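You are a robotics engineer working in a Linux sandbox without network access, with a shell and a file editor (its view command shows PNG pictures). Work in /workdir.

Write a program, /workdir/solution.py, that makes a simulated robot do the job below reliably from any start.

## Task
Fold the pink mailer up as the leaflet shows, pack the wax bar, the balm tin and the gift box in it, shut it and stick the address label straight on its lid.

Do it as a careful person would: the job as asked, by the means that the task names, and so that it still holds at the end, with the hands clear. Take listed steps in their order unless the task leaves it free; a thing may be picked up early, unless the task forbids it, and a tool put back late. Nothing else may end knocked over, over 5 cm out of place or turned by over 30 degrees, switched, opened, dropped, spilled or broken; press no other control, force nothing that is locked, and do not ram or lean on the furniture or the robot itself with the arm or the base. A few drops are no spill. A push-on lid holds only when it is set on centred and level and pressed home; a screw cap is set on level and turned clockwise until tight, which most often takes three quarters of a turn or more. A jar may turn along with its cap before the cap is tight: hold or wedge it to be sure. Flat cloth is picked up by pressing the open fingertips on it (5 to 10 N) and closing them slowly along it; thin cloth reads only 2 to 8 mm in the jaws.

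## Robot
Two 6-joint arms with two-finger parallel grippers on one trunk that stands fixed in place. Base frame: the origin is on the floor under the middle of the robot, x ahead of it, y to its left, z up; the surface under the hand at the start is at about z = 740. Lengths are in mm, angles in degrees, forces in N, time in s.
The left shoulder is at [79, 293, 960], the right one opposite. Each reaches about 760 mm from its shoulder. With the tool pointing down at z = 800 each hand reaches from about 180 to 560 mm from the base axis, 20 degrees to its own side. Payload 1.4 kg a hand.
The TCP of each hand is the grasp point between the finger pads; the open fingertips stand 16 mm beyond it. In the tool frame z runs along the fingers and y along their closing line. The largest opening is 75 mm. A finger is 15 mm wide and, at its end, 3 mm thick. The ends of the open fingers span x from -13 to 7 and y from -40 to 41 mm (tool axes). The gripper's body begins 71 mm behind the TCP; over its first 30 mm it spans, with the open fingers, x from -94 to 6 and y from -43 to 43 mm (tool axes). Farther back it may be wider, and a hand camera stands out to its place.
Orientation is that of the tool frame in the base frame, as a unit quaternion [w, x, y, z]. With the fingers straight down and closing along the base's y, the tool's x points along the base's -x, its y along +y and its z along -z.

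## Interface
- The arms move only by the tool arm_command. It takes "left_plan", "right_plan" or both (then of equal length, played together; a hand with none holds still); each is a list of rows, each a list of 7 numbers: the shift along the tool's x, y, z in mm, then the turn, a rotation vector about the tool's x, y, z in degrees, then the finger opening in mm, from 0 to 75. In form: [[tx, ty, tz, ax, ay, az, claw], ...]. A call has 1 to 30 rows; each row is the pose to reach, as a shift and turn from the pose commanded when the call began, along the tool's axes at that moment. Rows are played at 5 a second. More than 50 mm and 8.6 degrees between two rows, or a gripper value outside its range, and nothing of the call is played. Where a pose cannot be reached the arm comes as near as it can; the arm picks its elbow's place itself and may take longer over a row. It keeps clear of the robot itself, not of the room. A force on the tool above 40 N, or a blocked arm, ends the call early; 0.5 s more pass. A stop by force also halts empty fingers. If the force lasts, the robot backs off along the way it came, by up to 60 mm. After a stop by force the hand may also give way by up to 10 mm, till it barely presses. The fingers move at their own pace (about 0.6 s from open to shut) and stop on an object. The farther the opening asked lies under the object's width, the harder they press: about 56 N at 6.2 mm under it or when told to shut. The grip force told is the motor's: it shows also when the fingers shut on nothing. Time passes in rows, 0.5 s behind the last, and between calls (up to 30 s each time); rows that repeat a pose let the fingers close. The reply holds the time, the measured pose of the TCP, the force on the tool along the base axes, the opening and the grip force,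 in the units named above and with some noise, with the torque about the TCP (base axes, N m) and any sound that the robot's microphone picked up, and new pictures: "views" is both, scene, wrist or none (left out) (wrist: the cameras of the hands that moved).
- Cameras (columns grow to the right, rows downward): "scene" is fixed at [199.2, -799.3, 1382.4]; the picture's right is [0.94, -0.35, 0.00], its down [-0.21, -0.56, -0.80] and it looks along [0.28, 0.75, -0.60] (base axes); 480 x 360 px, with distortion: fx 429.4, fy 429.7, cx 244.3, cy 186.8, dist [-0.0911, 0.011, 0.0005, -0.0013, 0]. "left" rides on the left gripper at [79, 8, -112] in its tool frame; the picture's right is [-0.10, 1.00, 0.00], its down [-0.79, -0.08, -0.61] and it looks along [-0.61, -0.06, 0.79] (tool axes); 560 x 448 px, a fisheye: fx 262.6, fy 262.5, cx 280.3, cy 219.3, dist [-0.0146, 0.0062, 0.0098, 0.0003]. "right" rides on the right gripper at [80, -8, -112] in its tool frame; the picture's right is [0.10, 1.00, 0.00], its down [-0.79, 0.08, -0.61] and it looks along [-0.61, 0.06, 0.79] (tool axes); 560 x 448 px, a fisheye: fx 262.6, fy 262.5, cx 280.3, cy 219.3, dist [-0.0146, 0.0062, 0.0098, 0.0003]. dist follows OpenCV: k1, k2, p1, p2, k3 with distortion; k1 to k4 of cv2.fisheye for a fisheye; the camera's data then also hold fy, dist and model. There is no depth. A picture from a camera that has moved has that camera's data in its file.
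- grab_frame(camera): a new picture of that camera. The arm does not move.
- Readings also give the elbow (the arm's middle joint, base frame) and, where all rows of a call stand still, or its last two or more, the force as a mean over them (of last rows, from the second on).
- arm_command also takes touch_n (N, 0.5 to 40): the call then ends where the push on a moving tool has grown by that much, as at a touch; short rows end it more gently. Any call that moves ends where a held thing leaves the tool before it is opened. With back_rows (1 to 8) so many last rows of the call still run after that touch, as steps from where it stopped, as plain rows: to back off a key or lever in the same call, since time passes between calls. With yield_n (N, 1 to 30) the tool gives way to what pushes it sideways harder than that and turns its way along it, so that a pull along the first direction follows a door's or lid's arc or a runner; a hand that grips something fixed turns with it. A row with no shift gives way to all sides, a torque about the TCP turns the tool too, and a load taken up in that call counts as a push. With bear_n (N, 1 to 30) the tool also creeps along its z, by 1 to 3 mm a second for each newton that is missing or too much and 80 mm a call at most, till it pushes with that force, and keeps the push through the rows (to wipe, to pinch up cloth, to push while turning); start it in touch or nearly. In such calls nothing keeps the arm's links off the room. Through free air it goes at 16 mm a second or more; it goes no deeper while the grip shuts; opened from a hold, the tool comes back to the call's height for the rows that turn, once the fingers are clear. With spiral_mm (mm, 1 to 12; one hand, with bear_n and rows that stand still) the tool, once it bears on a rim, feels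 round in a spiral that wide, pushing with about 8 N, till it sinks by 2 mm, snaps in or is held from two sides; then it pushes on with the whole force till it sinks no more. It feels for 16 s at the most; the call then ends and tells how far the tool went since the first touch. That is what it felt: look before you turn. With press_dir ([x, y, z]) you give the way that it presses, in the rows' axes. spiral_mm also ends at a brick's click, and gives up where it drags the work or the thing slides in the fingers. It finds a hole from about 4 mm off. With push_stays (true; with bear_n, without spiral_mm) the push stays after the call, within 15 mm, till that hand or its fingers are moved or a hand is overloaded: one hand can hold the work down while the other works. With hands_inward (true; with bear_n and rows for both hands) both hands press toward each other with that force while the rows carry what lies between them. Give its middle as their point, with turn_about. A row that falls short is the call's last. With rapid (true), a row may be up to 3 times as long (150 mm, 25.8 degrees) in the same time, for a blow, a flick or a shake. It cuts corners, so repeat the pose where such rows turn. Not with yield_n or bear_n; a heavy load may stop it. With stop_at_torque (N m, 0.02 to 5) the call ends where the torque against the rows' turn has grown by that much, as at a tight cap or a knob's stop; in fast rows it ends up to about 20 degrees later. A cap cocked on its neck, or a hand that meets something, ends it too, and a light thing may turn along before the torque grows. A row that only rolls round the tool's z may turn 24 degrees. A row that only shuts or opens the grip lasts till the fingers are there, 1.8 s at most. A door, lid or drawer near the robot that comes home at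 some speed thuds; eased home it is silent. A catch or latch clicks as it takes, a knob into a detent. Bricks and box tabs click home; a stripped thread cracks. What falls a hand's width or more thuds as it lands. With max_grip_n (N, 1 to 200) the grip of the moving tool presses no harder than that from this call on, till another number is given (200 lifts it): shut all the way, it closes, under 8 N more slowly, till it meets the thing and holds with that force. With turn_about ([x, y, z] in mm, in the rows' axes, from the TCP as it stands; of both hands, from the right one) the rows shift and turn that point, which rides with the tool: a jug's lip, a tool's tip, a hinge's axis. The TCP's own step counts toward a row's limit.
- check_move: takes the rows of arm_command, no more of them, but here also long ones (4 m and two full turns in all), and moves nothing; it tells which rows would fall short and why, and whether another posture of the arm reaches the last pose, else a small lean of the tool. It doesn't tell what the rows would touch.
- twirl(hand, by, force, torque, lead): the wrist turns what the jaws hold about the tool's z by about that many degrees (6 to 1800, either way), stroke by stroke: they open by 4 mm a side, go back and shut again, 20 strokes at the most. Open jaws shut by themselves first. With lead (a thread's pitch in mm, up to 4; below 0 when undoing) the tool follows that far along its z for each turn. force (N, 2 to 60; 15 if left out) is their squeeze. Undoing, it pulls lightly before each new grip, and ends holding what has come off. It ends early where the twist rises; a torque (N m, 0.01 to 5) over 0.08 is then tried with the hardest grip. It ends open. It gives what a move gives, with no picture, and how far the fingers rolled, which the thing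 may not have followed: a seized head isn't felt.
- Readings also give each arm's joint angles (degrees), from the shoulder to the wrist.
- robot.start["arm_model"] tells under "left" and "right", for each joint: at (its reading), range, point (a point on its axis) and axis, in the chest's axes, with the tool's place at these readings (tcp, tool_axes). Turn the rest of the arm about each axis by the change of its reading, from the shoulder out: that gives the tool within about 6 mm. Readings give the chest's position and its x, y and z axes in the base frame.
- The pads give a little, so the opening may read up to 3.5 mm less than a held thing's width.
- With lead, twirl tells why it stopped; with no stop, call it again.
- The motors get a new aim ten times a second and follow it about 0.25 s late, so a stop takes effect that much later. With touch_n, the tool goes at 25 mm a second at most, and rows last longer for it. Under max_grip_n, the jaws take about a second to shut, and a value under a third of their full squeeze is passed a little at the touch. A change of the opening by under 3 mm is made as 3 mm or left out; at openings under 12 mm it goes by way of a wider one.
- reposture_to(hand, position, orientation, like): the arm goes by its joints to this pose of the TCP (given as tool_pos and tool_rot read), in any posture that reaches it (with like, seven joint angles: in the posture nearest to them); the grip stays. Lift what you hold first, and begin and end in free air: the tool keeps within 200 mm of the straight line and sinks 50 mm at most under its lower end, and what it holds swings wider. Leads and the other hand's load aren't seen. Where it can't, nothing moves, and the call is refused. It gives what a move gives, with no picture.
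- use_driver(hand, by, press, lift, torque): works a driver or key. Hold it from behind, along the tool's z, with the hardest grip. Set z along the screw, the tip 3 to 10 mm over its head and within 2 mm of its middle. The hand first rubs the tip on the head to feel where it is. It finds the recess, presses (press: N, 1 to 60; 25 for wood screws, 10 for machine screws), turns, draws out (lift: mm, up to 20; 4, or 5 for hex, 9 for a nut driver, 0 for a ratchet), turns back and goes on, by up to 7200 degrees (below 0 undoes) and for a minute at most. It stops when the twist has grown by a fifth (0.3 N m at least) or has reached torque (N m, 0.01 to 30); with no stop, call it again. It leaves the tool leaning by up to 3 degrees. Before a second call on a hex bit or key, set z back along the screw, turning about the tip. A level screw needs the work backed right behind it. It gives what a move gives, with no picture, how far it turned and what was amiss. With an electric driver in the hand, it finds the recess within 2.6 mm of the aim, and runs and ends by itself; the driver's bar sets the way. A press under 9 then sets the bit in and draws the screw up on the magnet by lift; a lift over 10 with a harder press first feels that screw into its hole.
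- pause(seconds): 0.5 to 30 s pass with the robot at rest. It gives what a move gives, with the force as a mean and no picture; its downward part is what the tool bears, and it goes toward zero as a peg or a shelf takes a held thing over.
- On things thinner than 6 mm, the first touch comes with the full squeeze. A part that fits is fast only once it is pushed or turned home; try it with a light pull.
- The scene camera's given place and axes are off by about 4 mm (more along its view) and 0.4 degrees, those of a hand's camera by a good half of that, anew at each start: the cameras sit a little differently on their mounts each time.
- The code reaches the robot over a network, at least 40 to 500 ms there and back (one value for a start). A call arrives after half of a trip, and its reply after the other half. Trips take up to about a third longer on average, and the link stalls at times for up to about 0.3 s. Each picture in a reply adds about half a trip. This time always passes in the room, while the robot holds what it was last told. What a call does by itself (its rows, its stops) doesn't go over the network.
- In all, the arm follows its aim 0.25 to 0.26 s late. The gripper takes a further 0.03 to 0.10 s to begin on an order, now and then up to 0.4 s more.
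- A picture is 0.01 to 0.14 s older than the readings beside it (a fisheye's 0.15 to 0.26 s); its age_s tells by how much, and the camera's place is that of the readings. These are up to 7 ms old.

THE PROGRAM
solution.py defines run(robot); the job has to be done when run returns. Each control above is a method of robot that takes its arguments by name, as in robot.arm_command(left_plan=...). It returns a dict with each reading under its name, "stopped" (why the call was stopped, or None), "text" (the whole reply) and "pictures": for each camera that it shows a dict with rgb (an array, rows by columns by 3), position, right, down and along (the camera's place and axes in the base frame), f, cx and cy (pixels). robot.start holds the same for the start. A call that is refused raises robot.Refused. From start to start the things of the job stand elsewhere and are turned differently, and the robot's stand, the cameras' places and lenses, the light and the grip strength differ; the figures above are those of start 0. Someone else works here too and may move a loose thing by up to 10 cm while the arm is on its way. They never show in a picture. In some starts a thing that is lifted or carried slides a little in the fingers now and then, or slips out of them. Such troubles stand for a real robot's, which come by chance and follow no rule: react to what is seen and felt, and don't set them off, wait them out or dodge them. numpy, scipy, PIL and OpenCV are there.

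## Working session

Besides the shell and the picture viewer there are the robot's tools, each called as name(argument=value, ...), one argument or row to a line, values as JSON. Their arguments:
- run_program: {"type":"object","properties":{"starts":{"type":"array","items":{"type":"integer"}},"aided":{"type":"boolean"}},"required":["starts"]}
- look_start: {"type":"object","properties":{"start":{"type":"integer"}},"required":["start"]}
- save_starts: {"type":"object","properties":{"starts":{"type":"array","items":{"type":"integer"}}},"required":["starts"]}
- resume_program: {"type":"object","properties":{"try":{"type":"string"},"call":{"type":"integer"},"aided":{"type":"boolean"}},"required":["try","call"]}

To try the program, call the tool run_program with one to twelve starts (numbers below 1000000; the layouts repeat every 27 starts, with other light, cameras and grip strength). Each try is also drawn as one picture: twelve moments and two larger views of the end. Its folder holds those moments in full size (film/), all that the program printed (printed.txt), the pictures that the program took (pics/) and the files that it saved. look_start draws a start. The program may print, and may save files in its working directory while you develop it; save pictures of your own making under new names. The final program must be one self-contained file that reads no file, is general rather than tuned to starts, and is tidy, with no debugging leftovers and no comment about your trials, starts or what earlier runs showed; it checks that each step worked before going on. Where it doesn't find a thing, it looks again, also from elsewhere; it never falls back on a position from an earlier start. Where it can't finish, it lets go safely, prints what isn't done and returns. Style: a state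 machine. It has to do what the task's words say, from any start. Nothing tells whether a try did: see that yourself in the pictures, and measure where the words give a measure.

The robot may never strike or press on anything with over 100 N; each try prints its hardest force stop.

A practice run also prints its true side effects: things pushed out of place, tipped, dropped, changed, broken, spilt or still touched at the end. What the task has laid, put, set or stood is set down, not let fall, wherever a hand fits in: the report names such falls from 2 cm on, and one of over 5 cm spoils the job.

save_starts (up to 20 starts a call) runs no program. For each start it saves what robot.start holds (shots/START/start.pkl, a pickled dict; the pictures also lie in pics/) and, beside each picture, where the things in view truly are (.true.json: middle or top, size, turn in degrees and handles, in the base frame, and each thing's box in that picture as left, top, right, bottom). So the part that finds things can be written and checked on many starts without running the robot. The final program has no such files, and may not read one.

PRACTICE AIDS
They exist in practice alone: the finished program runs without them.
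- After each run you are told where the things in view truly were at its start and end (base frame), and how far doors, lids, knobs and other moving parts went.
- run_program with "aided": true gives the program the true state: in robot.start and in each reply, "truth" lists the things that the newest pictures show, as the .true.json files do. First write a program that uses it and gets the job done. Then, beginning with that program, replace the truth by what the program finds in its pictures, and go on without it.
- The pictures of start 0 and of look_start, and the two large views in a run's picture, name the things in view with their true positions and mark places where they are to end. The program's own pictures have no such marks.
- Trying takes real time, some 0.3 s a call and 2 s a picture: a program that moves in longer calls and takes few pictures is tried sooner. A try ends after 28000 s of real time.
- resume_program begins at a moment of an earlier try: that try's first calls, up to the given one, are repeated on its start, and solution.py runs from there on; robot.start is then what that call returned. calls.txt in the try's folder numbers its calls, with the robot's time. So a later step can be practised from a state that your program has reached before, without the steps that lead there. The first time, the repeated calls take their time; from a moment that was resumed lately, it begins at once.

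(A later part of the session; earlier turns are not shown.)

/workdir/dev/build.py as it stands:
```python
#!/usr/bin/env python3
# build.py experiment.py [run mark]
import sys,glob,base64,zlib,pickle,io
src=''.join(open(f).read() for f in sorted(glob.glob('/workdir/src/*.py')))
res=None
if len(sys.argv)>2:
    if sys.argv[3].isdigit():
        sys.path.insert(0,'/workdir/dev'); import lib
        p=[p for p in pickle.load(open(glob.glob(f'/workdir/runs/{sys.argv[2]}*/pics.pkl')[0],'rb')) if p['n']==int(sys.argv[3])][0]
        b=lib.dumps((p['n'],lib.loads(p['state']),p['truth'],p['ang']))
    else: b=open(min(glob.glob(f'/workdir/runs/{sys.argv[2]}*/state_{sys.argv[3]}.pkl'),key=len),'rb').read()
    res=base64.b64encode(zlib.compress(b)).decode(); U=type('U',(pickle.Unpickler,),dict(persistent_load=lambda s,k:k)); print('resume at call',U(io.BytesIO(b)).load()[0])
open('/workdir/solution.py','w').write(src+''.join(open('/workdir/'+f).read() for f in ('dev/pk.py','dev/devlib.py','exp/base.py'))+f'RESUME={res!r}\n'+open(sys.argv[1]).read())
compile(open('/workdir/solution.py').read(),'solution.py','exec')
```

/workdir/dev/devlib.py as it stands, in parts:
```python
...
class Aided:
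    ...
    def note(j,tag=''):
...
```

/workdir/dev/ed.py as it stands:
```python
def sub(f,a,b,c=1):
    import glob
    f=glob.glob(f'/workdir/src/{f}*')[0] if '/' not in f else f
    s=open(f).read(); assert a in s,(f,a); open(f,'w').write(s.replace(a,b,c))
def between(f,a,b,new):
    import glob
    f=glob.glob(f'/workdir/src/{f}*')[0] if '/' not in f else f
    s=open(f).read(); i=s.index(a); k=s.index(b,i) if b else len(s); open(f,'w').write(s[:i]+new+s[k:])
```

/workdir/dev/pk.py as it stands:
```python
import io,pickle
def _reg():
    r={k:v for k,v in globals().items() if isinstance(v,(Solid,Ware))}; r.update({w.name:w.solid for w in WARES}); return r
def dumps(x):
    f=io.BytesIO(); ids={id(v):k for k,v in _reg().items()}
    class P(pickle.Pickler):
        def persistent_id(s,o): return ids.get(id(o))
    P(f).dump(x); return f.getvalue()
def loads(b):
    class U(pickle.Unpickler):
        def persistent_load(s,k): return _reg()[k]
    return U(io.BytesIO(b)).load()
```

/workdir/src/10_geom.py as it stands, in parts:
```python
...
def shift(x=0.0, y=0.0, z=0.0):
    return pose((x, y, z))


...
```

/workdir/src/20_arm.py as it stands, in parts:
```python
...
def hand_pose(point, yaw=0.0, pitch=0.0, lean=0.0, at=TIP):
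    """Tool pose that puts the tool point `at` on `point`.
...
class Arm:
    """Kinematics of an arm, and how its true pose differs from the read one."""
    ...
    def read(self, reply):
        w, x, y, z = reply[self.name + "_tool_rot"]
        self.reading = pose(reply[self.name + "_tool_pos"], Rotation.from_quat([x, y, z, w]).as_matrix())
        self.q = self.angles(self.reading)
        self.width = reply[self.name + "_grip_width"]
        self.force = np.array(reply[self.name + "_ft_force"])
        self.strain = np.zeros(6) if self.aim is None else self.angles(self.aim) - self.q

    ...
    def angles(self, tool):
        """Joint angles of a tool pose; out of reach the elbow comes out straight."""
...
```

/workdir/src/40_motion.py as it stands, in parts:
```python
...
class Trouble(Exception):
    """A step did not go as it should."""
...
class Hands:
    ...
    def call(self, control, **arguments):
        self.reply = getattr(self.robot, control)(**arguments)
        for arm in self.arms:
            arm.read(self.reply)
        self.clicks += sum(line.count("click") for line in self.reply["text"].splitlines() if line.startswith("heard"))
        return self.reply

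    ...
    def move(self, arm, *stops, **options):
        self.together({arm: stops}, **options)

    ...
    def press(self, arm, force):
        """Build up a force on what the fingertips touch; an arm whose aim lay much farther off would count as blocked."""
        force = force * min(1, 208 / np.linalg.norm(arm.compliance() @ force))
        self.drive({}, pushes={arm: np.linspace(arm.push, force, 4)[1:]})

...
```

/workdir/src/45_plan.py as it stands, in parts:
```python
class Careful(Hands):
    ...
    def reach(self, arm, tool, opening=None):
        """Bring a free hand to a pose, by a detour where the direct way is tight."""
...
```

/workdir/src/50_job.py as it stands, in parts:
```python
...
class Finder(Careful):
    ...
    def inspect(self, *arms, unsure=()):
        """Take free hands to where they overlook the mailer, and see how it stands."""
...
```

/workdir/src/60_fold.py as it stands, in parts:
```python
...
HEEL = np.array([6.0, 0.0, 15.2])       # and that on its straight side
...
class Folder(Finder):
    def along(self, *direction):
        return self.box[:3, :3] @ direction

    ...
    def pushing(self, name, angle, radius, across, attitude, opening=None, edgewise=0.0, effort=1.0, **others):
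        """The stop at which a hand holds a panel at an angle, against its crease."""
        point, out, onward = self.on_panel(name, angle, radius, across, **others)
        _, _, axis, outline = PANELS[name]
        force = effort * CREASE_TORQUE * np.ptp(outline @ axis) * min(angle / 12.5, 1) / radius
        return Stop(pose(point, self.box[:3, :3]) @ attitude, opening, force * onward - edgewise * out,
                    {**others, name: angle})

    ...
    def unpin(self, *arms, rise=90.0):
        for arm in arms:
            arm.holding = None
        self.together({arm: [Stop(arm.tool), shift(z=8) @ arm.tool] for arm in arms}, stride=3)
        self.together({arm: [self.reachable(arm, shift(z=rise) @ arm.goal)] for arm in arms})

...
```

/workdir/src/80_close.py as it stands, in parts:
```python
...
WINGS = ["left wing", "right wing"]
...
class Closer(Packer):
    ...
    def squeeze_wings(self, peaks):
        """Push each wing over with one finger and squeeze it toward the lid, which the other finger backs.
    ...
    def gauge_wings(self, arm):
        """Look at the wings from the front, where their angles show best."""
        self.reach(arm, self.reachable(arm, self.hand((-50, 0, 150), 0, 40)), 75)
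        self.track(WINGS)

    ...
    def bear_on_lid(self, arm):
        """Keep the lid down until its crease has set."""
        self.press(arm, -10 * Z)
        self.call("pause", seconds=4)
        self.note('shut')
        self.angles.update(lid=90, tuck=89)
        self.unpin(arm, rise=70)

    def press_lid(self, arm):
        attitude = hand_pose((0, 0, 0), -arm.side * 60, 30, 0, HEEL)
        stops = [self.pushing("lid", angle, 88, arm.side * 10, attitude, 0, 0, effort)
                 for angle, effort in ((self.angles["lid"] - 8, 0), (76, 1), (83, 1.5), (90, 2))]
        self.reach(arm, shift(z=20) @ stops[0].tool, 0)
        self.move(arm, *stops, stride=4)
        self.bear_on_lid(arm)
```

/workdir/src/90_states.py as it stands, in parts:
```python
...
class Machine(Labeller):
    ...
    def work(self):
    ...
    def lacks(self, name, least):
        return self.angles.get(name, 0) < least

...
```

View /workdir/v/a.png

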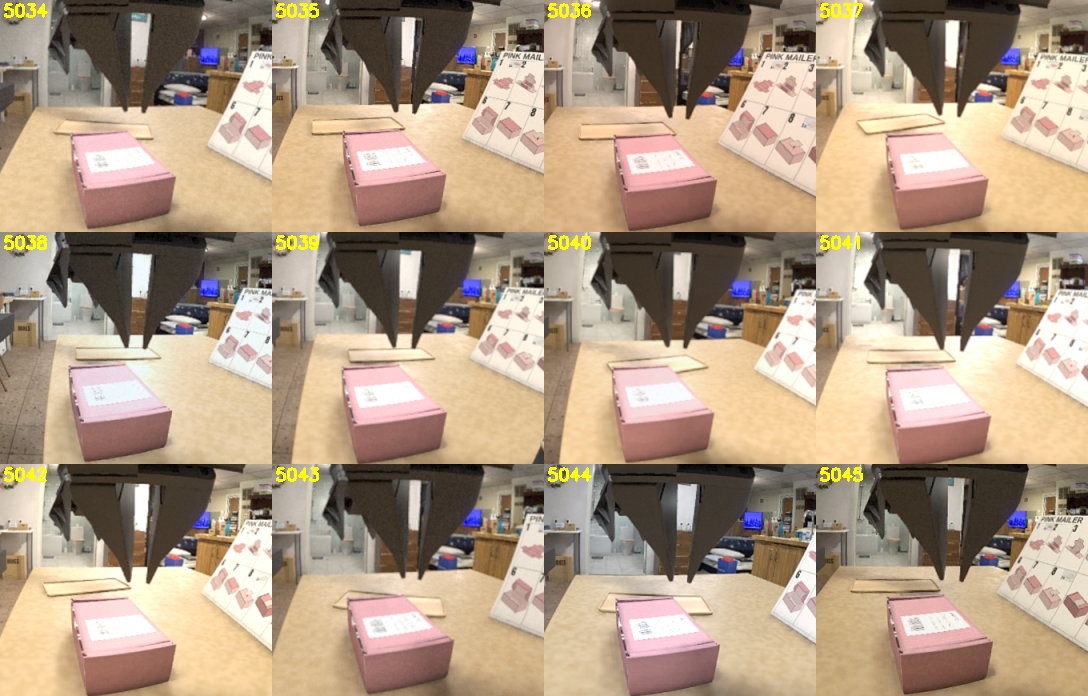

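```bash
cd /workdir && cat > /tmp/e5.py <<'E'
exec(open('dev/ed.py').read())
between('90',"        peaks = dict.fromkeys(self.arms, 150","        raise Trouble(\"the wings do not stay",'''        for least, peak in ((84, 150), (83, 150), (82, 153 + self.attempt)):
            self.squeeze_wings({arm: peak if self.lacks(arm.name + " wing", least) else 144 for arm in self.arms})
            self.inspect(*self.arms, unsure=["lid", *WINGS])
            self.gauge_wings(self.left)
            if not any(self.lacks(wing, least) for wing in WINGS):
                return self.creasing_the_tuck_flap
''')
E
python3 /tmp/e5.py; awk '/\] home/{f=1} /mark taking_the_label/{f=0} f' runs/155_start3064/log.txt | cut -c1-150 | head -24
cat > exp/x.py <<'E'
def experiment(j):
    Arm.doubt=0
    def bear(self, arm):
        for push in ((0,0,10),(0,4,10),(0,-4,10),(0,0,2),(0,4,10),(0,-4,10),(0,0,2),(3,0,10),(-3,0,10),(0,0,15),(0,0,20),(0,0,25)):
            self.press(arm, self.along(*push)*(1,1,-1)); self.call("pause", seconds=1.5); self.note(push)
        self.unpin(arm, rise=70)
    j.__class__=type('J',(Job,),dict(bear_on_lid=bear))
    j.press_lid(j.right); j.note('end')
E
python3 dev/build.py exp/x.py 155_start3064 pressing_the_lid_shut
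```

```text
[482] home [417.0, 19.0, 741.0] -4.0 0 lid=78 tuck=99 | r (-31,-12,86) (8,1,4) F(0,-2,14) w72
[484] shut  | r (-31,-12,86) (8,2,4) F(-1,0,13) w72
[490] seen (414,19,-4) [-1.6  1.   0.3] sh0.96 lid=80 tuck=99
== mark pressing_the_lid_shut 490 t 1216.2
[494] shut [416.0, 19.0, 741.0] -4.0 0 back=90.6 | l (-11,152,175) (0,1,0) F(0,0,2) w75 r (-30,-9,87) (-1,-4,16) F(-1,-5,22) w0
[499] seen (414,19,-4) [-1.6  1.  -0.2] sh0.97 

!! Trouble while pressing the lid shut: the lid stands at 81 degrees.
[501] seen (414,19,-4) [-1.4  1.2 -0.2] sh0.97 
== mark pressing_the_lid_shut+ 501 t 1242.2
[505] shut back=91.1 lid=91 tuck=88 | r (-34,-10,67) (-5,-5,-4) F(1,0,14) w0
[510] seen (414,19,-4) [-1.8  1.8 -0.1] sh0.94 lid=96 tuck=89
resume at call 490
```

resume_program(
  try="155_start3064",
  call=490,
  aided=true,
)

```text
start 3064: the program ran to its end; ended at 1274 s after 28 calls; force stops 0; side effects: none; picture: runs/160_start3064/film.png
truly, at the start (base frame, mm): pink mailer middle [380.0, -39.0, 741.0], turned -100.0 degrees; wax bar middle [434.0, 320.0, 753.0], turned -90.0 degrees; pink mailer inside top [384.0, -39.0, 743.0], turned -100.0 degrees; balm tin middle [346.0, 315.0, 753.0], turned -79.0 degrees; gift box middle [522.0, 325.0, 753.0], turned -83.0 degrees; address label middle [439.0, -390.0, 815.0], turned -100.0 degrees; pink mailer right front ear middle [273.0, -136.0, 741.0], turned to -0.0 degrees (shut 90.0, open 0.0); pink mailer right outer wall middle [358.0, -163.0, 741.0], turned to -0.0 degrees (shut 90.0, open 0.0); pink mailer front wall middle [293.0, -23.0, 741.0], turned to 0.0 degrees (shut 90.0, open 0.0); pink mailer right wall top middle [351.0, -198.0, 741.0], turned to 0.0 degrees (shut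 90.0, open 0.0); pink mailer right inner wall middle [345.0, -233.0, 741.0], turned to 0.0 degrees (shut 90.0, open 0.0); pink mailer right back ear middle [446.0, -168.0, 741.0], turned to 0.0 degrees (shut 90.0, open 0.0); pink mailer back wall middle [468.0, -55.0, 741.0], turned to -0.0 degrees (shut 90.0, open 0.0); pink mailer left inner wall middle [415.0, 155.0, 741.0], turned to 0.0 degrees (shut 90.0, open 0.0); pink mailer left wall top middle [409.0, 121.0, 741.0], turned to 0.0 degrees (shut 90.0, open 0.0); order tray middle [434.0, 320.0, 744.0], turned -87.0 degrees
truly, at the end (base frame, mm): pink mailer middle [416.0, 32.0, 741.0], turned -94.0 degrees; wax bar middle [421.0, 41.0, 752.0], turned -5.0 degrees; pink mailer inside top [420.0, 32.0, 743.0], turned -94.0 degrees; balm tin middle [415.0, 90.0, 753.0], turned -157.0 degrees; gift box middle [407.0, -7.0, 752.0], turned 175.0 degrees; address label middle [439.0, -390.0, 815.0], turned -100.0 degrees; pink mailer lid middle [418.0, 32.0, 815.0], turned to 81.3 degrees (shut 90.0, open 0.0); pink mailer tuck flap middle [363.0, 36.0, 794.0], turned to 96.8 degrees (shut 90.0, open 0.0); pink mailer left wall top middle [423.0, 122.0, 806.0], turned to 90.6 degrees (shut 90.0, open 0.0); pink mailer right wall top middle [409.0, -58.0, 807.0], turned to 89.6 degrees (shut 90.0, open 0.0); pink mailer front wall middle [359.0, 37.0, 774.0], turned to 89.2 degrees (shut 90.0, open 0.0); pink mailer right lid wing middle [409.0, -42.0, 792.0], turned to 106.7 degrees (shut 90.0, open 0.0); pink mailer left lid wing middle [421.0, 115.0, 791.0], turned to 88.3 degrees (shut 90.0, open 0.0); pink mailer right front ear middle [378.0, -55.0, 773.0], turned to 89.5 degrees (shut 90.0, open 0.0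); pink mailer right inner wall middle [410.0, -54.0, 775.0], turned to 89.8 degrees (shut 90.0, open 0.0); pink mailer left outer wall middle [423.0, 126.0, 774.0], turned to 89.6 degrees (shut 90.0, open 0.0)
truly, parts that move: pink mailer right front ear turns from 90 (shut) to 0 (open) degrees: -0 at the start, -27.9 to 143.5 on the way, 89.5 at the end; pink mailer right outer wall turns from 90 (shut) to 0 (open) degrees: -0 at the start, -0 to 95.6 on the way, 89.6 at the end; pink mailer front wall turns from 90 (shut) to 0 (open) degrees: 0 at the start, 0 to 147.1 on the way, 89.2 at the end; pink mailer right wall top turns from 90 (shut) to 0 (open) degrees: 0 at the start, 0 to 98.5 on the way, 89.6 at the end; pink mailer right inner wall turns from 90 (shut) to 0 (open) degrees: 0 at the start, 0 to 98.5 on the way, 89.8 at the end; pink mailer right back ear turns from 90 (shut) to 0 (open) degrees: 0 at the start, 0 to 144.2 on the way, 89.5 at the end; pink mailer back wall turns from 90 (shut) to 0 (open) degrees: -0 at the start, -0 to 91.2 on the way, 90.3 at the end; pink mailer left inner wall turns from 90 (shut) to 0 (open) degrees: 0 at the start, 0 to 110.4 on the way, 88.8 at the end
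```

```bash
cd /workdir && cp bak/final_159.py solution.py; cat runs/160*/log.txt | cut -c1-150
```

```text
[494] (0,0,10) [417.0, 19.0, 741.0] -4.0 0 front=89.2 back=90.7 lid=79 tuck=98 LW=90 RFE=90 RW=93 RO=90 RT=90 RI=90 | l (-11,152,175) (0,1,0) F(0,1,1)
      ware wax  (4,-3,12) 0
      ware balm (-5,50,12) 0
      ware gift (-7,-52,12) 0
[496] (0,4,10) [416.0, 32.0, 741.0] -4.0 0  | r (-30,6,87) (-1,12,16) F(0,-4,8) w0
[498] (0,-4,10)  | r (-31,8,88) (-2,14,17) F(-2,3,18) w0
[500] (0,0,2) RW=95 | r (-30,7,87) (-1,12,16) F(-1,-2,4) w0
[502] (0,4,10)  | r (-30,7,87) (-1,13,16) F(-1,-6,18) w0
[504] (0,-4,10)  | r (-30,8,88) (-1,14,17) F(-2,4,16) w0
[506] (0,0,2) back=90.2 | r (-29,6,87) (0,11,16) F(-1,0,4) w0
[508] (3,0,10) back=89.5 RW=97 | r (-29,8,87) (0,13,16) F(-6,-1,18) w0
      ware wax  (5,0,12) 0
      ware gift (-7,-49,12) 0
[510] (-3,0,10) back=90.0 | r (-29,8,87) (0,13,16) F(1,-2,18) w0
[512] (0,0,15) RW=100 | r (-31,7,84) (-2,13,13) F(-3,-2,24) w0
      ware gift (-6,-46,12) 0
[514] (0,0,20) RW=102 | r (-32,6,80) (-3,12,9) F(-2,1,25) w0
      ware wax  (5,4,12) 0
      ware balm (-5,53,12) 0
[516] (0,0,25) lid=82 RW=105 | r (-32,8,79) (-4,13,8) F(-2,1,30) w0
      ware wax  (5,7,12) 0
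      ware balm (-4,56,12) 0
      ware gift (-5,-40,12) 0
[518] end LW=88 LO=90 LT=91 | r (-34,9,159) (-2,1,2) F(1,0,-2) w0
== mark end 518 t 1273.7
real 83.01 cpu 2.54 pics 0
```

```bash
cd /workdir && cat > exp/x.py <<'E'
def experiment(j):
    Arm.doubt=0
    arm=j.right; attitude = hand_pose((0, 0, 0), -arm.side * 60, 30, 0, HEEL)
    S=lambda angle,effort: j.pushing("lid", angle, 88, arm.side * 10, attitude, 0, 0, effort)
    j.reach(arm, shift(z=20) @ S(72,0).tool, 0)
    for angle,effort,stride in ((83,1,4),)*3+((86,1.5,8),)*3+((90,2,12),)*3:
        j.move(arm, S(72,0), S(angle,effort), S(angle,effort), stride=stride); j.note((angle,effort))
    j.unpin(arm,rise=70)
E
python3 dev/build.py exp/x.py 155_start3064 pressing_the_lid_shut
```

```text
resume at call 490
```

resume_program(
  try="155_start3064",
  call=490,
  aided=true,
)

```text
start 3064: the program ran to its end; ended at 1251 s after 12 calls; force stops 0; side effects: none; picture: runs/161_start3064/film.png
truly, at the start (base frame, mm): pink mailer middle [380.0, -39.0, 741.0], turned -100.0 degrees; wax bar middle [434.0, 320.0, 753.0], turned -90.0 degrees; pink mailer inside top [384.0, -39.0, 743.0], turned -100.0 degrees; balm tin middle [346.0, 315.0, 753.0], turned -79.0 degrees; gift box middle [522.0, 325.0, 753.0], turned -83.0 degrees; address label middle [439.0, -390.0, 815.0], turned -100.0 degrees; pink mailer right front ear middle [273.0, -136.0, 741.0], turned to -0.0 degrees (shut 90.0, open 0.0); pink mailer right outer wall middle [358.0, -163.0, 741.0], turned to -0.0 degrees (shut 90.0, open 0.0); pink mailer front wall middle [293.0, -23.0, 741.0], turned to 0.0 degrees (shut 90.0, open 0.0); pink mailer right wall top middle [351.0, -198.0, 741.0], turned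 to 0.0 degrees (shut 90.0, open 0.0); pink mailer right inner wall middle [345.0, -233.0, 741.0], turned to 0.0 degrees (shut 90.0, open 0.0); pink mailer right back ear middle [446.0, -168.0, 741.0], turned to 0.0 degrees (shut 90.0, open 0.0); pink mailer back wall middle [468.0, -55.0, 741.0], turned to -0.0 degrees (shut 90.0, open 0.0); pink mailer left inner wall middle [415.0, 155.0, 741.0], turned to 0.0 degrees (shut 90.0, open 0.0); pink mailer left wall top middle [409.0, 121.0, 741.0], turned to 0.0 degrees (shut 90.0, open 0.0); order tray middle [434.0, 320.0, 744.0], turned -87.0 degrees
truly, at the end (base frame, mm): pink mailer middle [416.0, 18.0, 741.0], turned -94.0 degrees; wax bar middle [420.0, 16.0, 752.0], turned -4.0 degrees; address label middle [439.0, -390.0, 815.0], turned -100.0 degrees; pink mailer lid middle [416.0, 18.0, 805.0], turned to 90.2 degrees (shut 90.0, open 0.0); pink mailer right wall top middle [410.0, -72.0, 807.0], turned to 89.6 degrees (shut 90.0, open 0.0); pink mailer tuck flap middle [362.0, 22.0, 775.0], turned to 89.4 degrees (shut 90.0, open 0.0); pink mailer front wall middle [359.0, 22.0, 774.0], turned to 89.3 degrees (shut 90.0, open 0.0); pink mailer right lid wing middle [411.0, -63.0, 781.0], turned to 91.9 degrees (shut 90.0, open 0.0); pink mailer left wall top middle [421.0, 108.0, 806.0], turned to 90.6 degrees (shut 90.0, open 0.0); pink mailer right front ear middle [378.0, -69.0, 773.0], turned to 89.5 degrees (shut 90.0, open 0.0); pink mailer right outer wall middle [409.0, -75.0, 774.0], turned to 89.6 degrees (shut 90.0, open 0.0); pink mailer back wall middle [471.0, 15.0, 774.0], turned to 90.9 degrees (shut 90.0, open 0.0); pink mailer left lid wing middle [422.0, 100.0, 781.0], turned to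 90.4 degrees (shut 90.0, open 0.0); pink mailer left outer wall middle [422.0, 112.0, 774.0], turned to 89.6 degrees (shut 90.0, open 0.0); pink mailer left inner wall middle [421.0, 105.0, 774.0], turned to 88.8 degrees (shut 90.0, open 0.0); order tray middle [434.0, 320.0, 744.0], turned -87.0 degrees
truly, parts that move: pink mailer right front ear turns from 90 (shut) to 0 (open) degrees: -0 at the start, -0 to 89.5 on the way, 89.5 at the end; pink mailer right outer wall turns from 90 (shut) to 0 (open) degrees: -0 at the start, -0 to 89.6 on the way, 89.6 at the end; pink mailer front wall turns from 90 (shut) to 0 (open) degrees: 0 at the start, 0 to 89.3 on the way, 89.3 at the end; pink mailer right wall top turns from 90 (shut) to 0 (open) degrees: 0 at the start, 0 to 89.6 on the way, 89.6 at the end; pink mailer right inner wall turns from 90 (shut) to 0 (open) degrees: 0 at the start, 0 to 0 on the way, 0 at the end; pink mailer right back ear turns from 90 (shut) to 0 (open) degrees: 0 at the start, 0 to 0 on the way, 0 at the end; pink mailer back wall turns from 90 (shut) to 0 (open) degrees: -0 at the start, -0 to 90.9 on the way, 90.9 at the end; pink mailer left inner wall turns from 90 (shut) to 0 (open) degrees: 0 at the start, 0 to 88.8 on the way, 88.8 at the end
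```

```bash
cd /workdir && cp bak/final_159.py solution.py; cat runs/161*/log.txt | cut -c1-130
```

```text
[492] (83,1) [417.0, 19.0, 741.0] -4.0 0 front=89.2 lid=79 tuck=99 LW=90 LO=90 LT=91 RW=92 RO=90 RT=90 | l (-11,152,175) (0,1,0) F
      ware wax  (4,-3,12) 0
      ware balm (-5,50,12) 0
      ware gift (-7,-53,12) 0
[493] (83,1)  | r (-26,-9,86) (2,-4,4) F(-1,-4,12) w0
[494] (83,1)  |
[495] (86,2) lid=90 tuck=90 | r (-29,-12,69) (-1,-6,-8) F(2,-1,3) w0
[496] (86,2) [416.0, 19.0, 741.0] -4.0 0  | r (-37,-18,66) (-8,-12,-11) F(0,-1,10) w0
[497] (86,2)  | r (-39,-19,66) (-10,-13,-11) F(-1,-2,5) w0
[498] (90,2)  | r (-37,-19,66) (-8,-14,-5) F(-1,-2,12) w0
[499] (90,2)  | r (-36,-18,66) (-8,-12,-5) F(-2,-3,11) w0
[500] (90,2) [416.0, 18.0, 741.0] -4.0 0  |
== mark end 502 t 1250.9
real 48.79 cpu 1.65 pics 0
```

```bash
cd /workdir && cat > /tmp/e6.py <<'E'
exec(open('dev/ed.py').read())
between('80',"    def press_lid(self, arm):",None,'''    def press_lid(self, arm):
        """Pat the lid, so that a wing slips off a ware on whose edge it stands; then press it down."""
        attitude = hand_pose((0, 0, 0), -arm.side * 60, 30, 0, HEEL)
        above, pat, shut = [self.pushing("lid", angle, 88, arm.side * 10, attitude, 0, 0, effort)
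                            for angle, effort in ((self.angles["lid"] - 8, 0), (86, 1.5), (90, 2))]
        self.reach(arm, shift(z=20) @ above.tool, 0)
        for _ in range(6):
            self.move(arm, above, pat, pat, stride=8)
        self.move(arm, shut, stride=4)
        self.bear_on_lid(arm)
''')
E
python3 /tmp/e6.py; cat > exp/x.py <<'E'
def experiment(j):
    Arm.doubt=0
    first=getattr(j,j.state); j.__class__=type('J',(Job,),dict(finding_the_mailer=lambda s:first,taking_the_label=lambda s:None))
    j.work()
E
python3 dev/build.py exp/x.py 155_start3064 pressing_the_lid_shut
```

```text
resume at call 490
```

resume_program(
  try="155_start3064",
  call=490,
  aided=true,
)

```text
start 3064: the program ran to its end; ended at 1253 s after 15 calls; force stops 0; side effects: none; picture: runs/162_start3064/film.png
truly, at the start (base frame, mm): pink mailer middle [380.0, -39.0, 741.0], turned -100.0 degrees; wax bar middle [434.0, 320.0, 753.0], turned -90.0 degrees; pink mailer inside top [384.0, -39.0, 743.0], turned -100.0 degrees; balm tin middle [346.0, 315.0, 753.0], turned -79.0 degrees; gift box middle [522.0, 325.0, 753.0], turned -83.0 degrees; address label middle [439.0, -390.0, 815.0], turned -100.0 degrees; pink mailer right front ear middle [273.0, -136.0, 741.0], turned to -0.0 degrees (shut 90.0, open 0.0); pink mailer right outer wall middle [358.0, -163.0, 741.0], turned to -0.0 degrees (shut 90.0, open 0.0); pink mailer front wall middle [293.0, -23.0, 741.0], turned to 0.0 degrees (shut 90.0, open 0.0); pink mailer right wall top middle [351.0, -198.0, 741.0], turned to 0.0 degrees (shut 90.0, open 0.0); pink mailer right inner wall middle [345.0, -233.0, 741.0], turned to 0.0 degrees (shut 90.0, open 0.0); pink mailer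 right back ear middle [446.0, -168.0, 741.0], turned to 0.0 degrees (shut 90.0, open 0.0); pink mailer back wall middle [468.0, -55.0, 741.0], turned to -0.0 degrees (shut 90.0, open 0.0); pink mailer left inner wall middle [415.0, 155.0, 741.0], turned to 0.0 degrees (shut 90.0, open 0.0); pink mailer left wall top middle [409.0, 121.0, 741.0], turned to 0.0 degrees (shut 90.0, open 0.0); order tray middle [434.0, 320.0, 744.0], turned -87.0 degrees
truly, at the end (base frame, mm): address label middle [439.0, -390.0, 815.0], turned -100.0 degrees; pink mailer left wall top middle [422.0, 109.0, 806.0], turned to 90.6 degrees (shut 90.0, open 0.0); pink mailer right wall top middle [410.0, -71.0, 807.0], turned to 89.6 degrees (shut 90.0, open 0.0); pink mailer left lid wing middle [423.0, 101.0, 781.0], turned to 90.5 degrees (shut 90.0, open 0.0); pink mailer left outer wall middle [422.0, 112.0, 774.0], turned to 89.6 degrees (shut 90.0, open 0.0); pink mailer right lid wing middle [412.0, -62.0, 781.0], turned to 92.0 degrees (shut 90.0, open 0.0); pink mailer right outer wall middle [410.0, -74.0, 774.0], turned to 89.6 degrees (shut 90.0, open 0.0); pink mailer left inner wall middle [422.0, 105.0, 774.0], turned to 88.8 degrees (shut 90.0, open 0.0); pink mailer right inner wall middle [411.0, -67.0, 775.0], turned to 89.8 degrees (shut 90.0, open 0.0); pink mailer lid middle [417.0, 19.0, 805.0], turned to 91.0 degrees (shut 90.0, open 0.0); pink mailer tuck flap middle [362.0, 22.0, 774.0], turned to 88.6 degrees (shut 90.0, open 0.0); pink mailer front wall middle [359.0, 23.0, 774.0], turned to 89.4 degrees (shut 90.0, open 0.0); order tray middle [434.0, 320.0, 744.0], turned -87.0 degrees; label feeder middle [476.0, -396.0, 777.0], turned -100.0 degrees
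truly, parts that move: pink mailer right front ear turns from 90 (shut) to 0 (open) degrees: -0 at the start, -0 to -0 on the way, -0 at the end; pink mailer right outer wall turns from 90 (shut) to 0 (open) degrees: -0 at the start, -0 to 89.6 on the way, 89.6 at the end; pink mailer front wall turns from 90 (shut) to 0 (open) degrees: 0 at the start, 0 to 89.4 on the way, 89.4 at the end; pink mailer right wall top turns from 90 (shut) to 0 (open) degrees: 0 at the start, 0 to 89.6 on the way, 89.6 at the end; pink mailer right inner wall turns from 90 (shut) to 0 (open) degrees: 0 at the start, 0 to 89.8 on the way, 89.8 at the end; pink mailer right back ear turns from 90 (shut) to 0 (open) degrees: 0 at the start, 0 to 0 on the way, 0 at the end; pink mailer back wall turns from 90 (shut) to 0 (open) degrees: -0 at the start, -0 to -0 on the way, -0 at the end; pink mailer left inner wall turns from 90 (shut) to 0 (open) degrees: 0 at the start, 0 to 88.8 on the way, 88.8 at the end
```

```bash
cd /workdir && grep -v ware runs/162*/log.txt | cut -c1-130; python3 dev/final.py && cp solution.py bak/final_163.py && cp -r src bak/src_163 && diff bak/final_159.py solution.py | grep -c '^[<>]'
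```

```text
== mark pressing_the_lid_shut 490 t 1216.8
[500] shut [416.0, 19.0, 741.0] -4.0 0 front=89.4 lid=92 tuck=88 LW=90 LO=90 LT=91 RW=92 RO=90 RT=90 | l (-11,152,175) (0,1,0) F(0
[505] seen (413,19,-4) [-2.1  1.4 -0.2] sh0.95 front=90/89 back=90 lid=93/91 tuck=89/89 LFE=90 LBE=90 LW=90/90 LO=90/90 LT=90/91 L
== mark <lambda> 505 t 1251.9
== mark None 505 t 1251.9
== mark end 505 t 1251.9
real 52.82 cpu 3.94 pics 2
undefined set()
unused set()
unread attributes set()
unset attributes set()
lines 2677 longest 133 over 130: 8
17
```

```bash
cd /workdir && cmp solution.py bak/final_163.py && echo same && wc solution.py && diff bak/final_159.py solution.py
```

```text
same
  2677  15993 133753 solution.py
2149a2150
>         """Pat the lid, so that a wing slips off a ware on whose edge it stands; then press it down."""
2151,2154c2152,2157
<         stops = [self.pushing("lid", angle, 88, arm.side * 10, attitude, 0, 0, effort)
<                  for angle, effort in ((self.angles["lid"] - 8, 0), (76, 1), (83, 1.5), (90, 2))]
<         self.reach(arm, shift(z=20) @ stops[0].tool, 0)
<         self.move(arm, *stops, stride=4)
---
>         above, pat, shut = [self.pushing("lid", angle, 88, arm.side * 10, attitude, 0, 0, effort)
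>                             for angle, effort in ((self.angles["lid"] - 8, 0), (86, 1.5), (90, 2))]
>         self.reach(arm, shift(z=20) @ above.tool, 0)
>         for _ in range(6):
>             self.move(arm, above, pat, pat, stride=8)
>         self.move(arm, shut, stride=4)
2590,2592c2593,2594
<         peaks = dict.fromkeys(self.arms, 150 + 3 * min(self.attempt, 2))
<         for least in (84, 83, 82):
<             self.squeeze_wings(peaks)
---
>         for least, peak in ((84, 150), (83, 150), (82, 153 + self.attempt)):
>             self.squeeze_wings({arm: peak if self.lacks(arm.name + " wing", least) else 144 for arm in self.arms})
2597d2598
<             peaks = {arm: peak + 3 * self.lacks(arm.name + " wing", least) for arm, peak in peaks.items()}
```

run_program(
  starts=[6021,6022,6023,6024,6025,6026,6034,6037,6041,6045,6046,6047],
)

```text
start 6021: the program ran to its end; ended at 1546 s after 668 calls; force stops 0; side effects: none; picture: runs/163_start6021/film.png
truly, at the start (base frame, mm): pink mailer middle [362.0, -96.0, 741.0], turned -73.0 degrees; wax bar middle [435.0, 245.0, 753.0], turned -79.0 degrees; pink mailer inside top [366.0, -95.0, 743.0], turned -73.0 degrees; balm tin middle [350.0, 224.0, 753.0], turned -68.0 degrees; gift box middle [521.0, 266.0, 753.0], turned -72.0 degrees; address label middle [431.0, -420.0, 815.0], turned -54.0 degrees; pink mailer left inner wall middle [303.0, 92.0, 741.0], turned to 0.0 degrees (shut 90.0, open 0.0); order tray middle [435.0, 245.0, 744.0], turned -76.0 degrees; pink mailer left wall top middle [313.0, 58.0, 741.0], turned to 0.0 degrees (shut 90.0, open 0.0); pink mailer front wall middle [277.0, -123.0, 741.0], turned to 0.0 degrees (shut 90.0, open 0.0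); pink mailer right front ear middle [313.0, -232.0, 741.0], turned to -0.0 degrees (shut 90.0, open 0.0); pink mailer left back ear middle [411.0, 40.0, 741.0], turned to 0.0 degrees (shut 90.0, open 0.0); pink mailer left outer wall middle [324.0, 24.0, 741.0], turned to -0.0 degrees (shut 90.0, open 0.0); pink mailer right outer wall middle [400.0, -216.0, 741.0], turned to -0.0 degrees (shut 90.0, open 0.0); pink mailer left lid wing middle [499.0, 58.0, 741.0], turned to 0.0 degrees (shut 90.0, open 0.0); pink mailer right wall top middle [410.0, -251.0, 741.0], turned to 0.0 degrees (shut 90.0, open 0.0)
truly, at the end (base frame, mm): address label middle [425.0, -39.0, 806.0], turned -75.0 degrees; pink mailer left wall top middle [390.0, 69.0, 807.0], turned to 90.3 degrees (shut 90.0, open 0.0); pink mailer right wall top middle [436.0, -105.0, 807.0], turned to 88.1 degrees (shut 90.0, open 0.0); pink mailer left lid wing middle [393.0, 62.0, 780.0], turned to 89.1 degrees (shut 90.0, open 0.0); pink mailer left outer wall middle [389.0, 73.0, 774.0], turned to 89.6 degrees (shut 90.0, open 0.0); pink mailer right lid wing middle [436.0, -97.0, 780.0], turned to 89.1 degrees (shut 90.0, open 0.0); pink mailer right outer wall middle [437.0, -108.0, 774.0], turned to 89.6 degrees (shut 90.0, open 0.0); pink mailer left inner wall middle [391.0, 66.0, 774.0], turned to 89.1 degrees (shut 90.0, open 0.0); pink mailer right inner wall middle [435.0, -101.0, 775.0], turned to 91.3 degrees (shut 90.0, open 0.0); pink mailer lid middle [414.0, -18.0, 804.0], turned to 91.4 degrees (shut 90.0, open 0.0); pink mailer front wall middle [358.0, -32.0, 774.0], turned to 89.4 degrees (shut 90.0, open 0.0); order tray middle [435.0, 245.0, 744.0], turned -76.0 degrees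; label feeder middle [461.0, -397.0, 777.0], turned -54.0 degrees; mailer leaflet middle [854.0, -87.0, 873.0], turned -91.0 degrees
truly, parts that move: pink mailer left inner wall turns from 90 (shut) to 0 (open) degrees: 0 at the start, 0 to 107.3 on the way, 89.1 at the end; pink mailer left wall top turns from 90 (shut) to 0 (open) degrees: 0 at the start, 0 to 98.5 on the way, 90.3 at the end; pink mailer front wall turns from 90 (shut) to 0 (open) degrees: 0 at the start, 0 to 145.4 on the way, 89.4 at the end; pink mailer right front ear turns from 90 (shut) to 0 (open) degrees: -0 at the start, -24.5 to 139.7 on the way, 89.5 at the end; pink mailer left back ear turns from 90 (shut) to 0 (open) degrees: 0 at the start, 0 to 142.6 on the way, 89.5 at the end; pink mailer left outer wall turns from 90 (shut) to 0 (open) degrees: -0 at the start, -0 to 95.7 on the way, 89.6 at the end; pink mailer right outer wall turns from 90 (shut) to 0 (open) degrees: -0 at the start, -0 to 95.7 on the way, 89.6 at the end; pink mailer left lid wing turns from 90 (shut) to 0 (open) degrees: 0 at the start, -1.6 to 148.1 on the way, 89.1 at the end
Trouble while folding the right ears: the finger does not bear on the right back ear.
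Trouble while packing: the balm tin has been moved.
Trouble while squaring the wings: there is no room for the right hand.

start 6022: the program ran to its end; ended at 1444 s after 573 calls; force stops 0; side effects: none; picture: runs/163_start6022/film.png
truly, at the start (base frame, mm): pink mailer middle [430.0, -45.0, 741.0], turned -74.0 degrees; wax bar middle [477.0, 277.0, 753.0], turned -96.0 degrees; pink mailer inside top [434.0, -44.0, 743.0], turned -74.0 degrees; balm tin middle [389.0, 282.0, 753.0], turned -85.0 degrees; gift box middle [565.0, 272.0, 753.0], turned -89.0 degrees; address label middle [472.0, -365.0, 815.0], turned -92.0 degrees; label feeder middle [510.0, -366.0, 777.0], turned -92.0 degrees; pink mailer right inner wall middle [483.0, -235.0, 741.0], turned to 0.0 degrees (shut 90.0, open 0.0); orange t-shirt middle [661.0, -569.0, 770.0], its own corners (two of the hem, then the upper outer ends) [[673.0, -601.0, 749.0], [679.0, -575.0, 741.0], [748.0, -511.0, 741.0], [562.0, -596.0, 742.0]], the middle of its top edge [645.0, -526.0, 742.0], 22% lying open; pink mailer right front ear middle [377.0, -180.0, 741.0], turned to -0.0 degrees (shut 90.0, open 0.0); pink mailer right wall top middle [474.0, -201.0, 741.0], turned to 0.0 degrees (shut 90.0, open 0.0); order tray middle [477.0, 277.0, 744.0], turned -93.0 degrees; pink mailer right outer wall middle [464.0, -167.0, 741.0], turned to -0.0 degrees (shut 90.0, open 0.0); pink mailer left inner wall middle [376.0, 144.0, 741.0], turned to 0.0 degrees (shut 90.0, open 0.0)
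truly, at the end (base frame, mm): address label middle [437.0, -62.0, 806.0], turned -89.0 degrees; pink mailer right wall top middle [440.0, -131.0, 807.0], turned to 88.6 degrees (shut 90.0, open 0.0); pink mailer left wall top middle [434.0, 49.0, 807.0], turned to 90.3 degrees (shut 90.0, open 0.0); pink mailer right lid wing middle [441.0, -123.0, 780.0], turned to 89.1 degrees (shut 90.0, open 0.0); pink mailer right outer wall middle [440.0, -135.0, 774.0], turned to 89.6 degrees (shut 90.0, open 0.0); pink mailer left outer wall middle [434.0, 52.0, 774.0], turned to 89.6 degrees (shut 90.0, open 0.0); pink mailer left lid wing middle [435.0, 41.0, 780.0], turned to 89.6 degrees (shut 90.0, open 0.0); pink mailer right inner wall middle [439.0, -127.0, 775.0], turned to 90.7 degrees (shut 90.0, open 0.0); pink mailer left inner wall middle [434.0, 45.0, 775.0], turned to 89.1 degrees (shut 90.0, open 0.0); pink mailer lid middle [437.0, -41.0, 804.0], turned to 91.3 degrees (shut 90.0, open 0.0); pink mailer front wall middle [380.0, -43.0, 774.0], turned to 89.3 degrees (shut 90.0, open 0.0); label feeder middle [509.0, -366.0, 777.0], turned -92.0 degrees; order tray middle [477.0, 277.0, 744.0], turned -93.0 degrees
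truly, parts that move: pink mailer right inner wall turns from 90 (shut) to 0 (open) degrees: 0 at the start, 0 to 108.8 on the way, 90.7 at the end; pink mailer right front ear turns from 90 (shut) to 0 (open) degrees: -0 at the start, -27.9 to 141.4 on the way, 89.5 at the end; pink mailer right wall top turns from 90 (shut) to 0 (open) degrees: 0 at the start, 0 to 98.3 on the way, 88.6 at the end; pink mailer right outer wall turns from 90 (shut) to 0 (open) degrees: -0 at the start, -0 to 95.1 on the way, 89.6 at the end; pink mailer left inner wall turns from 90 (shut) to 0 (open) degrees: 0 at the start, 0 to 110.2 on the way, 89.1 at the end; pink mailer left wall top turns from 90 (shut) to 0 (open) degrees: 0 at the start, 0 to 98.5 on the way, 90.3 at the end; pink mailer left front ear turns from 90 (shut) to 0 (open) degrees: -0 at the start, -27.9 to 151.3 on the way, 89.5 at the end; pink mailer left outer wall turns from 90 (shut) to 0 (open) degrees: -0 at the start, -0 to 95.6 on the way, 89.6 at the end

start 6023: the program ran to its end; ended at 1302 s after 554 calls; force stops 1, the hardest at 40 N; side effects: none; picture: runs/163_start6023/film.png
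truly, at the start (base frame, mm): pink mailer middle [358.0, -97.0, 741.0], turned -100.0 degrees; wax bar middle [405.0, 232.0, 753.0], turned -88.0 degrees; pink mailer inside top [362.0, -98.0, 743.0], turned -100.0 degrees; balm tin middle [318.0, 224.0, 753.0], turned -77.0 degrees; gift box middle [493.0, 240.0, 753.0], turned -81.0 degrees; address label middle [403.0, -415.0, 815.0], turned -79.0 degrees; pink mailer front wall middle [270.0, -82.0, 741.0], turned to 0.0 degrees (shut 90.0, open 0.0); pink mailer right front ear middle [252.0, -195.0, 741.0], turned to -0.0 degrees (shut 90.0, open 0.0); pink mailer right outer wall middle [336.0, -221.0, 741.0], turned to -0.0 degrees (shut 90.0, open 0.0); pink mailer right wall top middle [330.0, -257.0, 741.0], turned to 0.0 degrees (shut 90.0, open 0.0); pink mailer left inner wall middle [391.0, 97.0, 741.0], turned to 0.0 degrees (shut 90.0, open 0.0); pink mailer back wall middle [445.0, -112.0, 741.0], turned to -0.0 degrees (shut 90.0, open 0.0); pink mailer left front ear middle [291.0, 31.0, 741.0], turned to -0.0 degrees (shut 90.0, open 0.0); pink mailer left wall top middle [385.0, 62.0, 741.0], turned to 0.0 degrees (shut 90.0, open 0.0); pink mailer right back ear middle [424.0, -225.0, 741.0], turned to 0.0 degrees (shut 90.0, open 0.0); pink mailer right inner wall middle [324.0, -291.0, 741.0], turned to 0.0 degrees (shut 90.0, open 0.0)
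truly, at the end (base frame, mm): address label middle [427.0, -38.0, 806.0], turned -89.0 degrees; pink mailer left wall top middle [423.0, 77.0, 807.0], turned to 87.9 degrees (shut 90.0, open 0.0); pink mailer right wall top middle [426.0, -104.0, 806.0], turned to 90.4 degrees (shut 90.0, open 0.0); pink mailer left lid wing middle [424.0, 69.0, 780.0], turned to 89.1 degrees (shut 90.0, open 0.0); pink mailer left outer wall middle [423.0, 80.0, 774.0], turned to 89.6 degrees (shut 90.0, open 0.0); pink mailer right outer wall middle [426.0, -107.0, 774.0], turned to 89.6 degrees (shut 90.0, open 0.0); pink mailer right lid wing middle [427.0, -96.0, 780.0], turned to 89.5 degrees (shut 90.0, open 0.0); pink mailer left inner wall middle [423.0, 73.0, 775.0], turned to 91.5 degrees (shut 90.0, open 0.0); pink mailer right inner wall middle [426.0, -100.0, 774.0], turned to 88.9 degrees (shut 90.0, open 0.0); order tray middle [405.0, 232.0, 744.0], turned -85.0 degrees; pink mailer lid middle [425.0, -13.0, 804.0], turned to 91.3 degrees (shut 90.0, open 0.0); pink mailer front wall middle [368.0, -15.0, 774.0], turned to 89.3 degrees (shut 90.0, open 0.0); label feeder middle [440.0, -408.0, 777.0], turned -79.0 degrees; mailer leaflet middle [785.0, -92.0, 873.0], turned -84.0 degrees
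truly, parts that move: pink mailer front wall turns from 90 (shut) to 0 (open) degrees: 0 at the start, 0 to 146.8 on the way, 89.3 at the end; pink mailer right front ear turns from 90 (shut) to 0 (open) degrees: -0 at the start, -27.9 to 141.2 on the way, 89.5 at the end; pink mailer right outer wall turns from 90 (shut) to 0 (open) degrees: -0 at the start, -0 to 95.5 on the way, 89.6 at the end; pink mailer right wall top turns from 90 (shut) to 0 (open) degrees: 0 at the start, 0 to 98.5 on the way, 90.4 at the end; pink mailer left inner wall turns from 90 (shut) to 0 (open) degrees: 0 at the start, 0 to 107.9 on the way, 91.5 at the end; pink mailer back wall turns from 90 (shut) to 0 (open) degrees: -0 at the start, -0 to 91.2 on the way, 91.1 at the end; pink mailer left front ear turns from 90 (shut) to 0 (open) degrees: -0 at the start, -27.9 to 147.1 on the way, 89.5 at the end; pink mailer left wall top turns from 90 (shut) to 0 (open) degrees: 0 at the start, 0 to 98.1 on the way, 87.9 at the end

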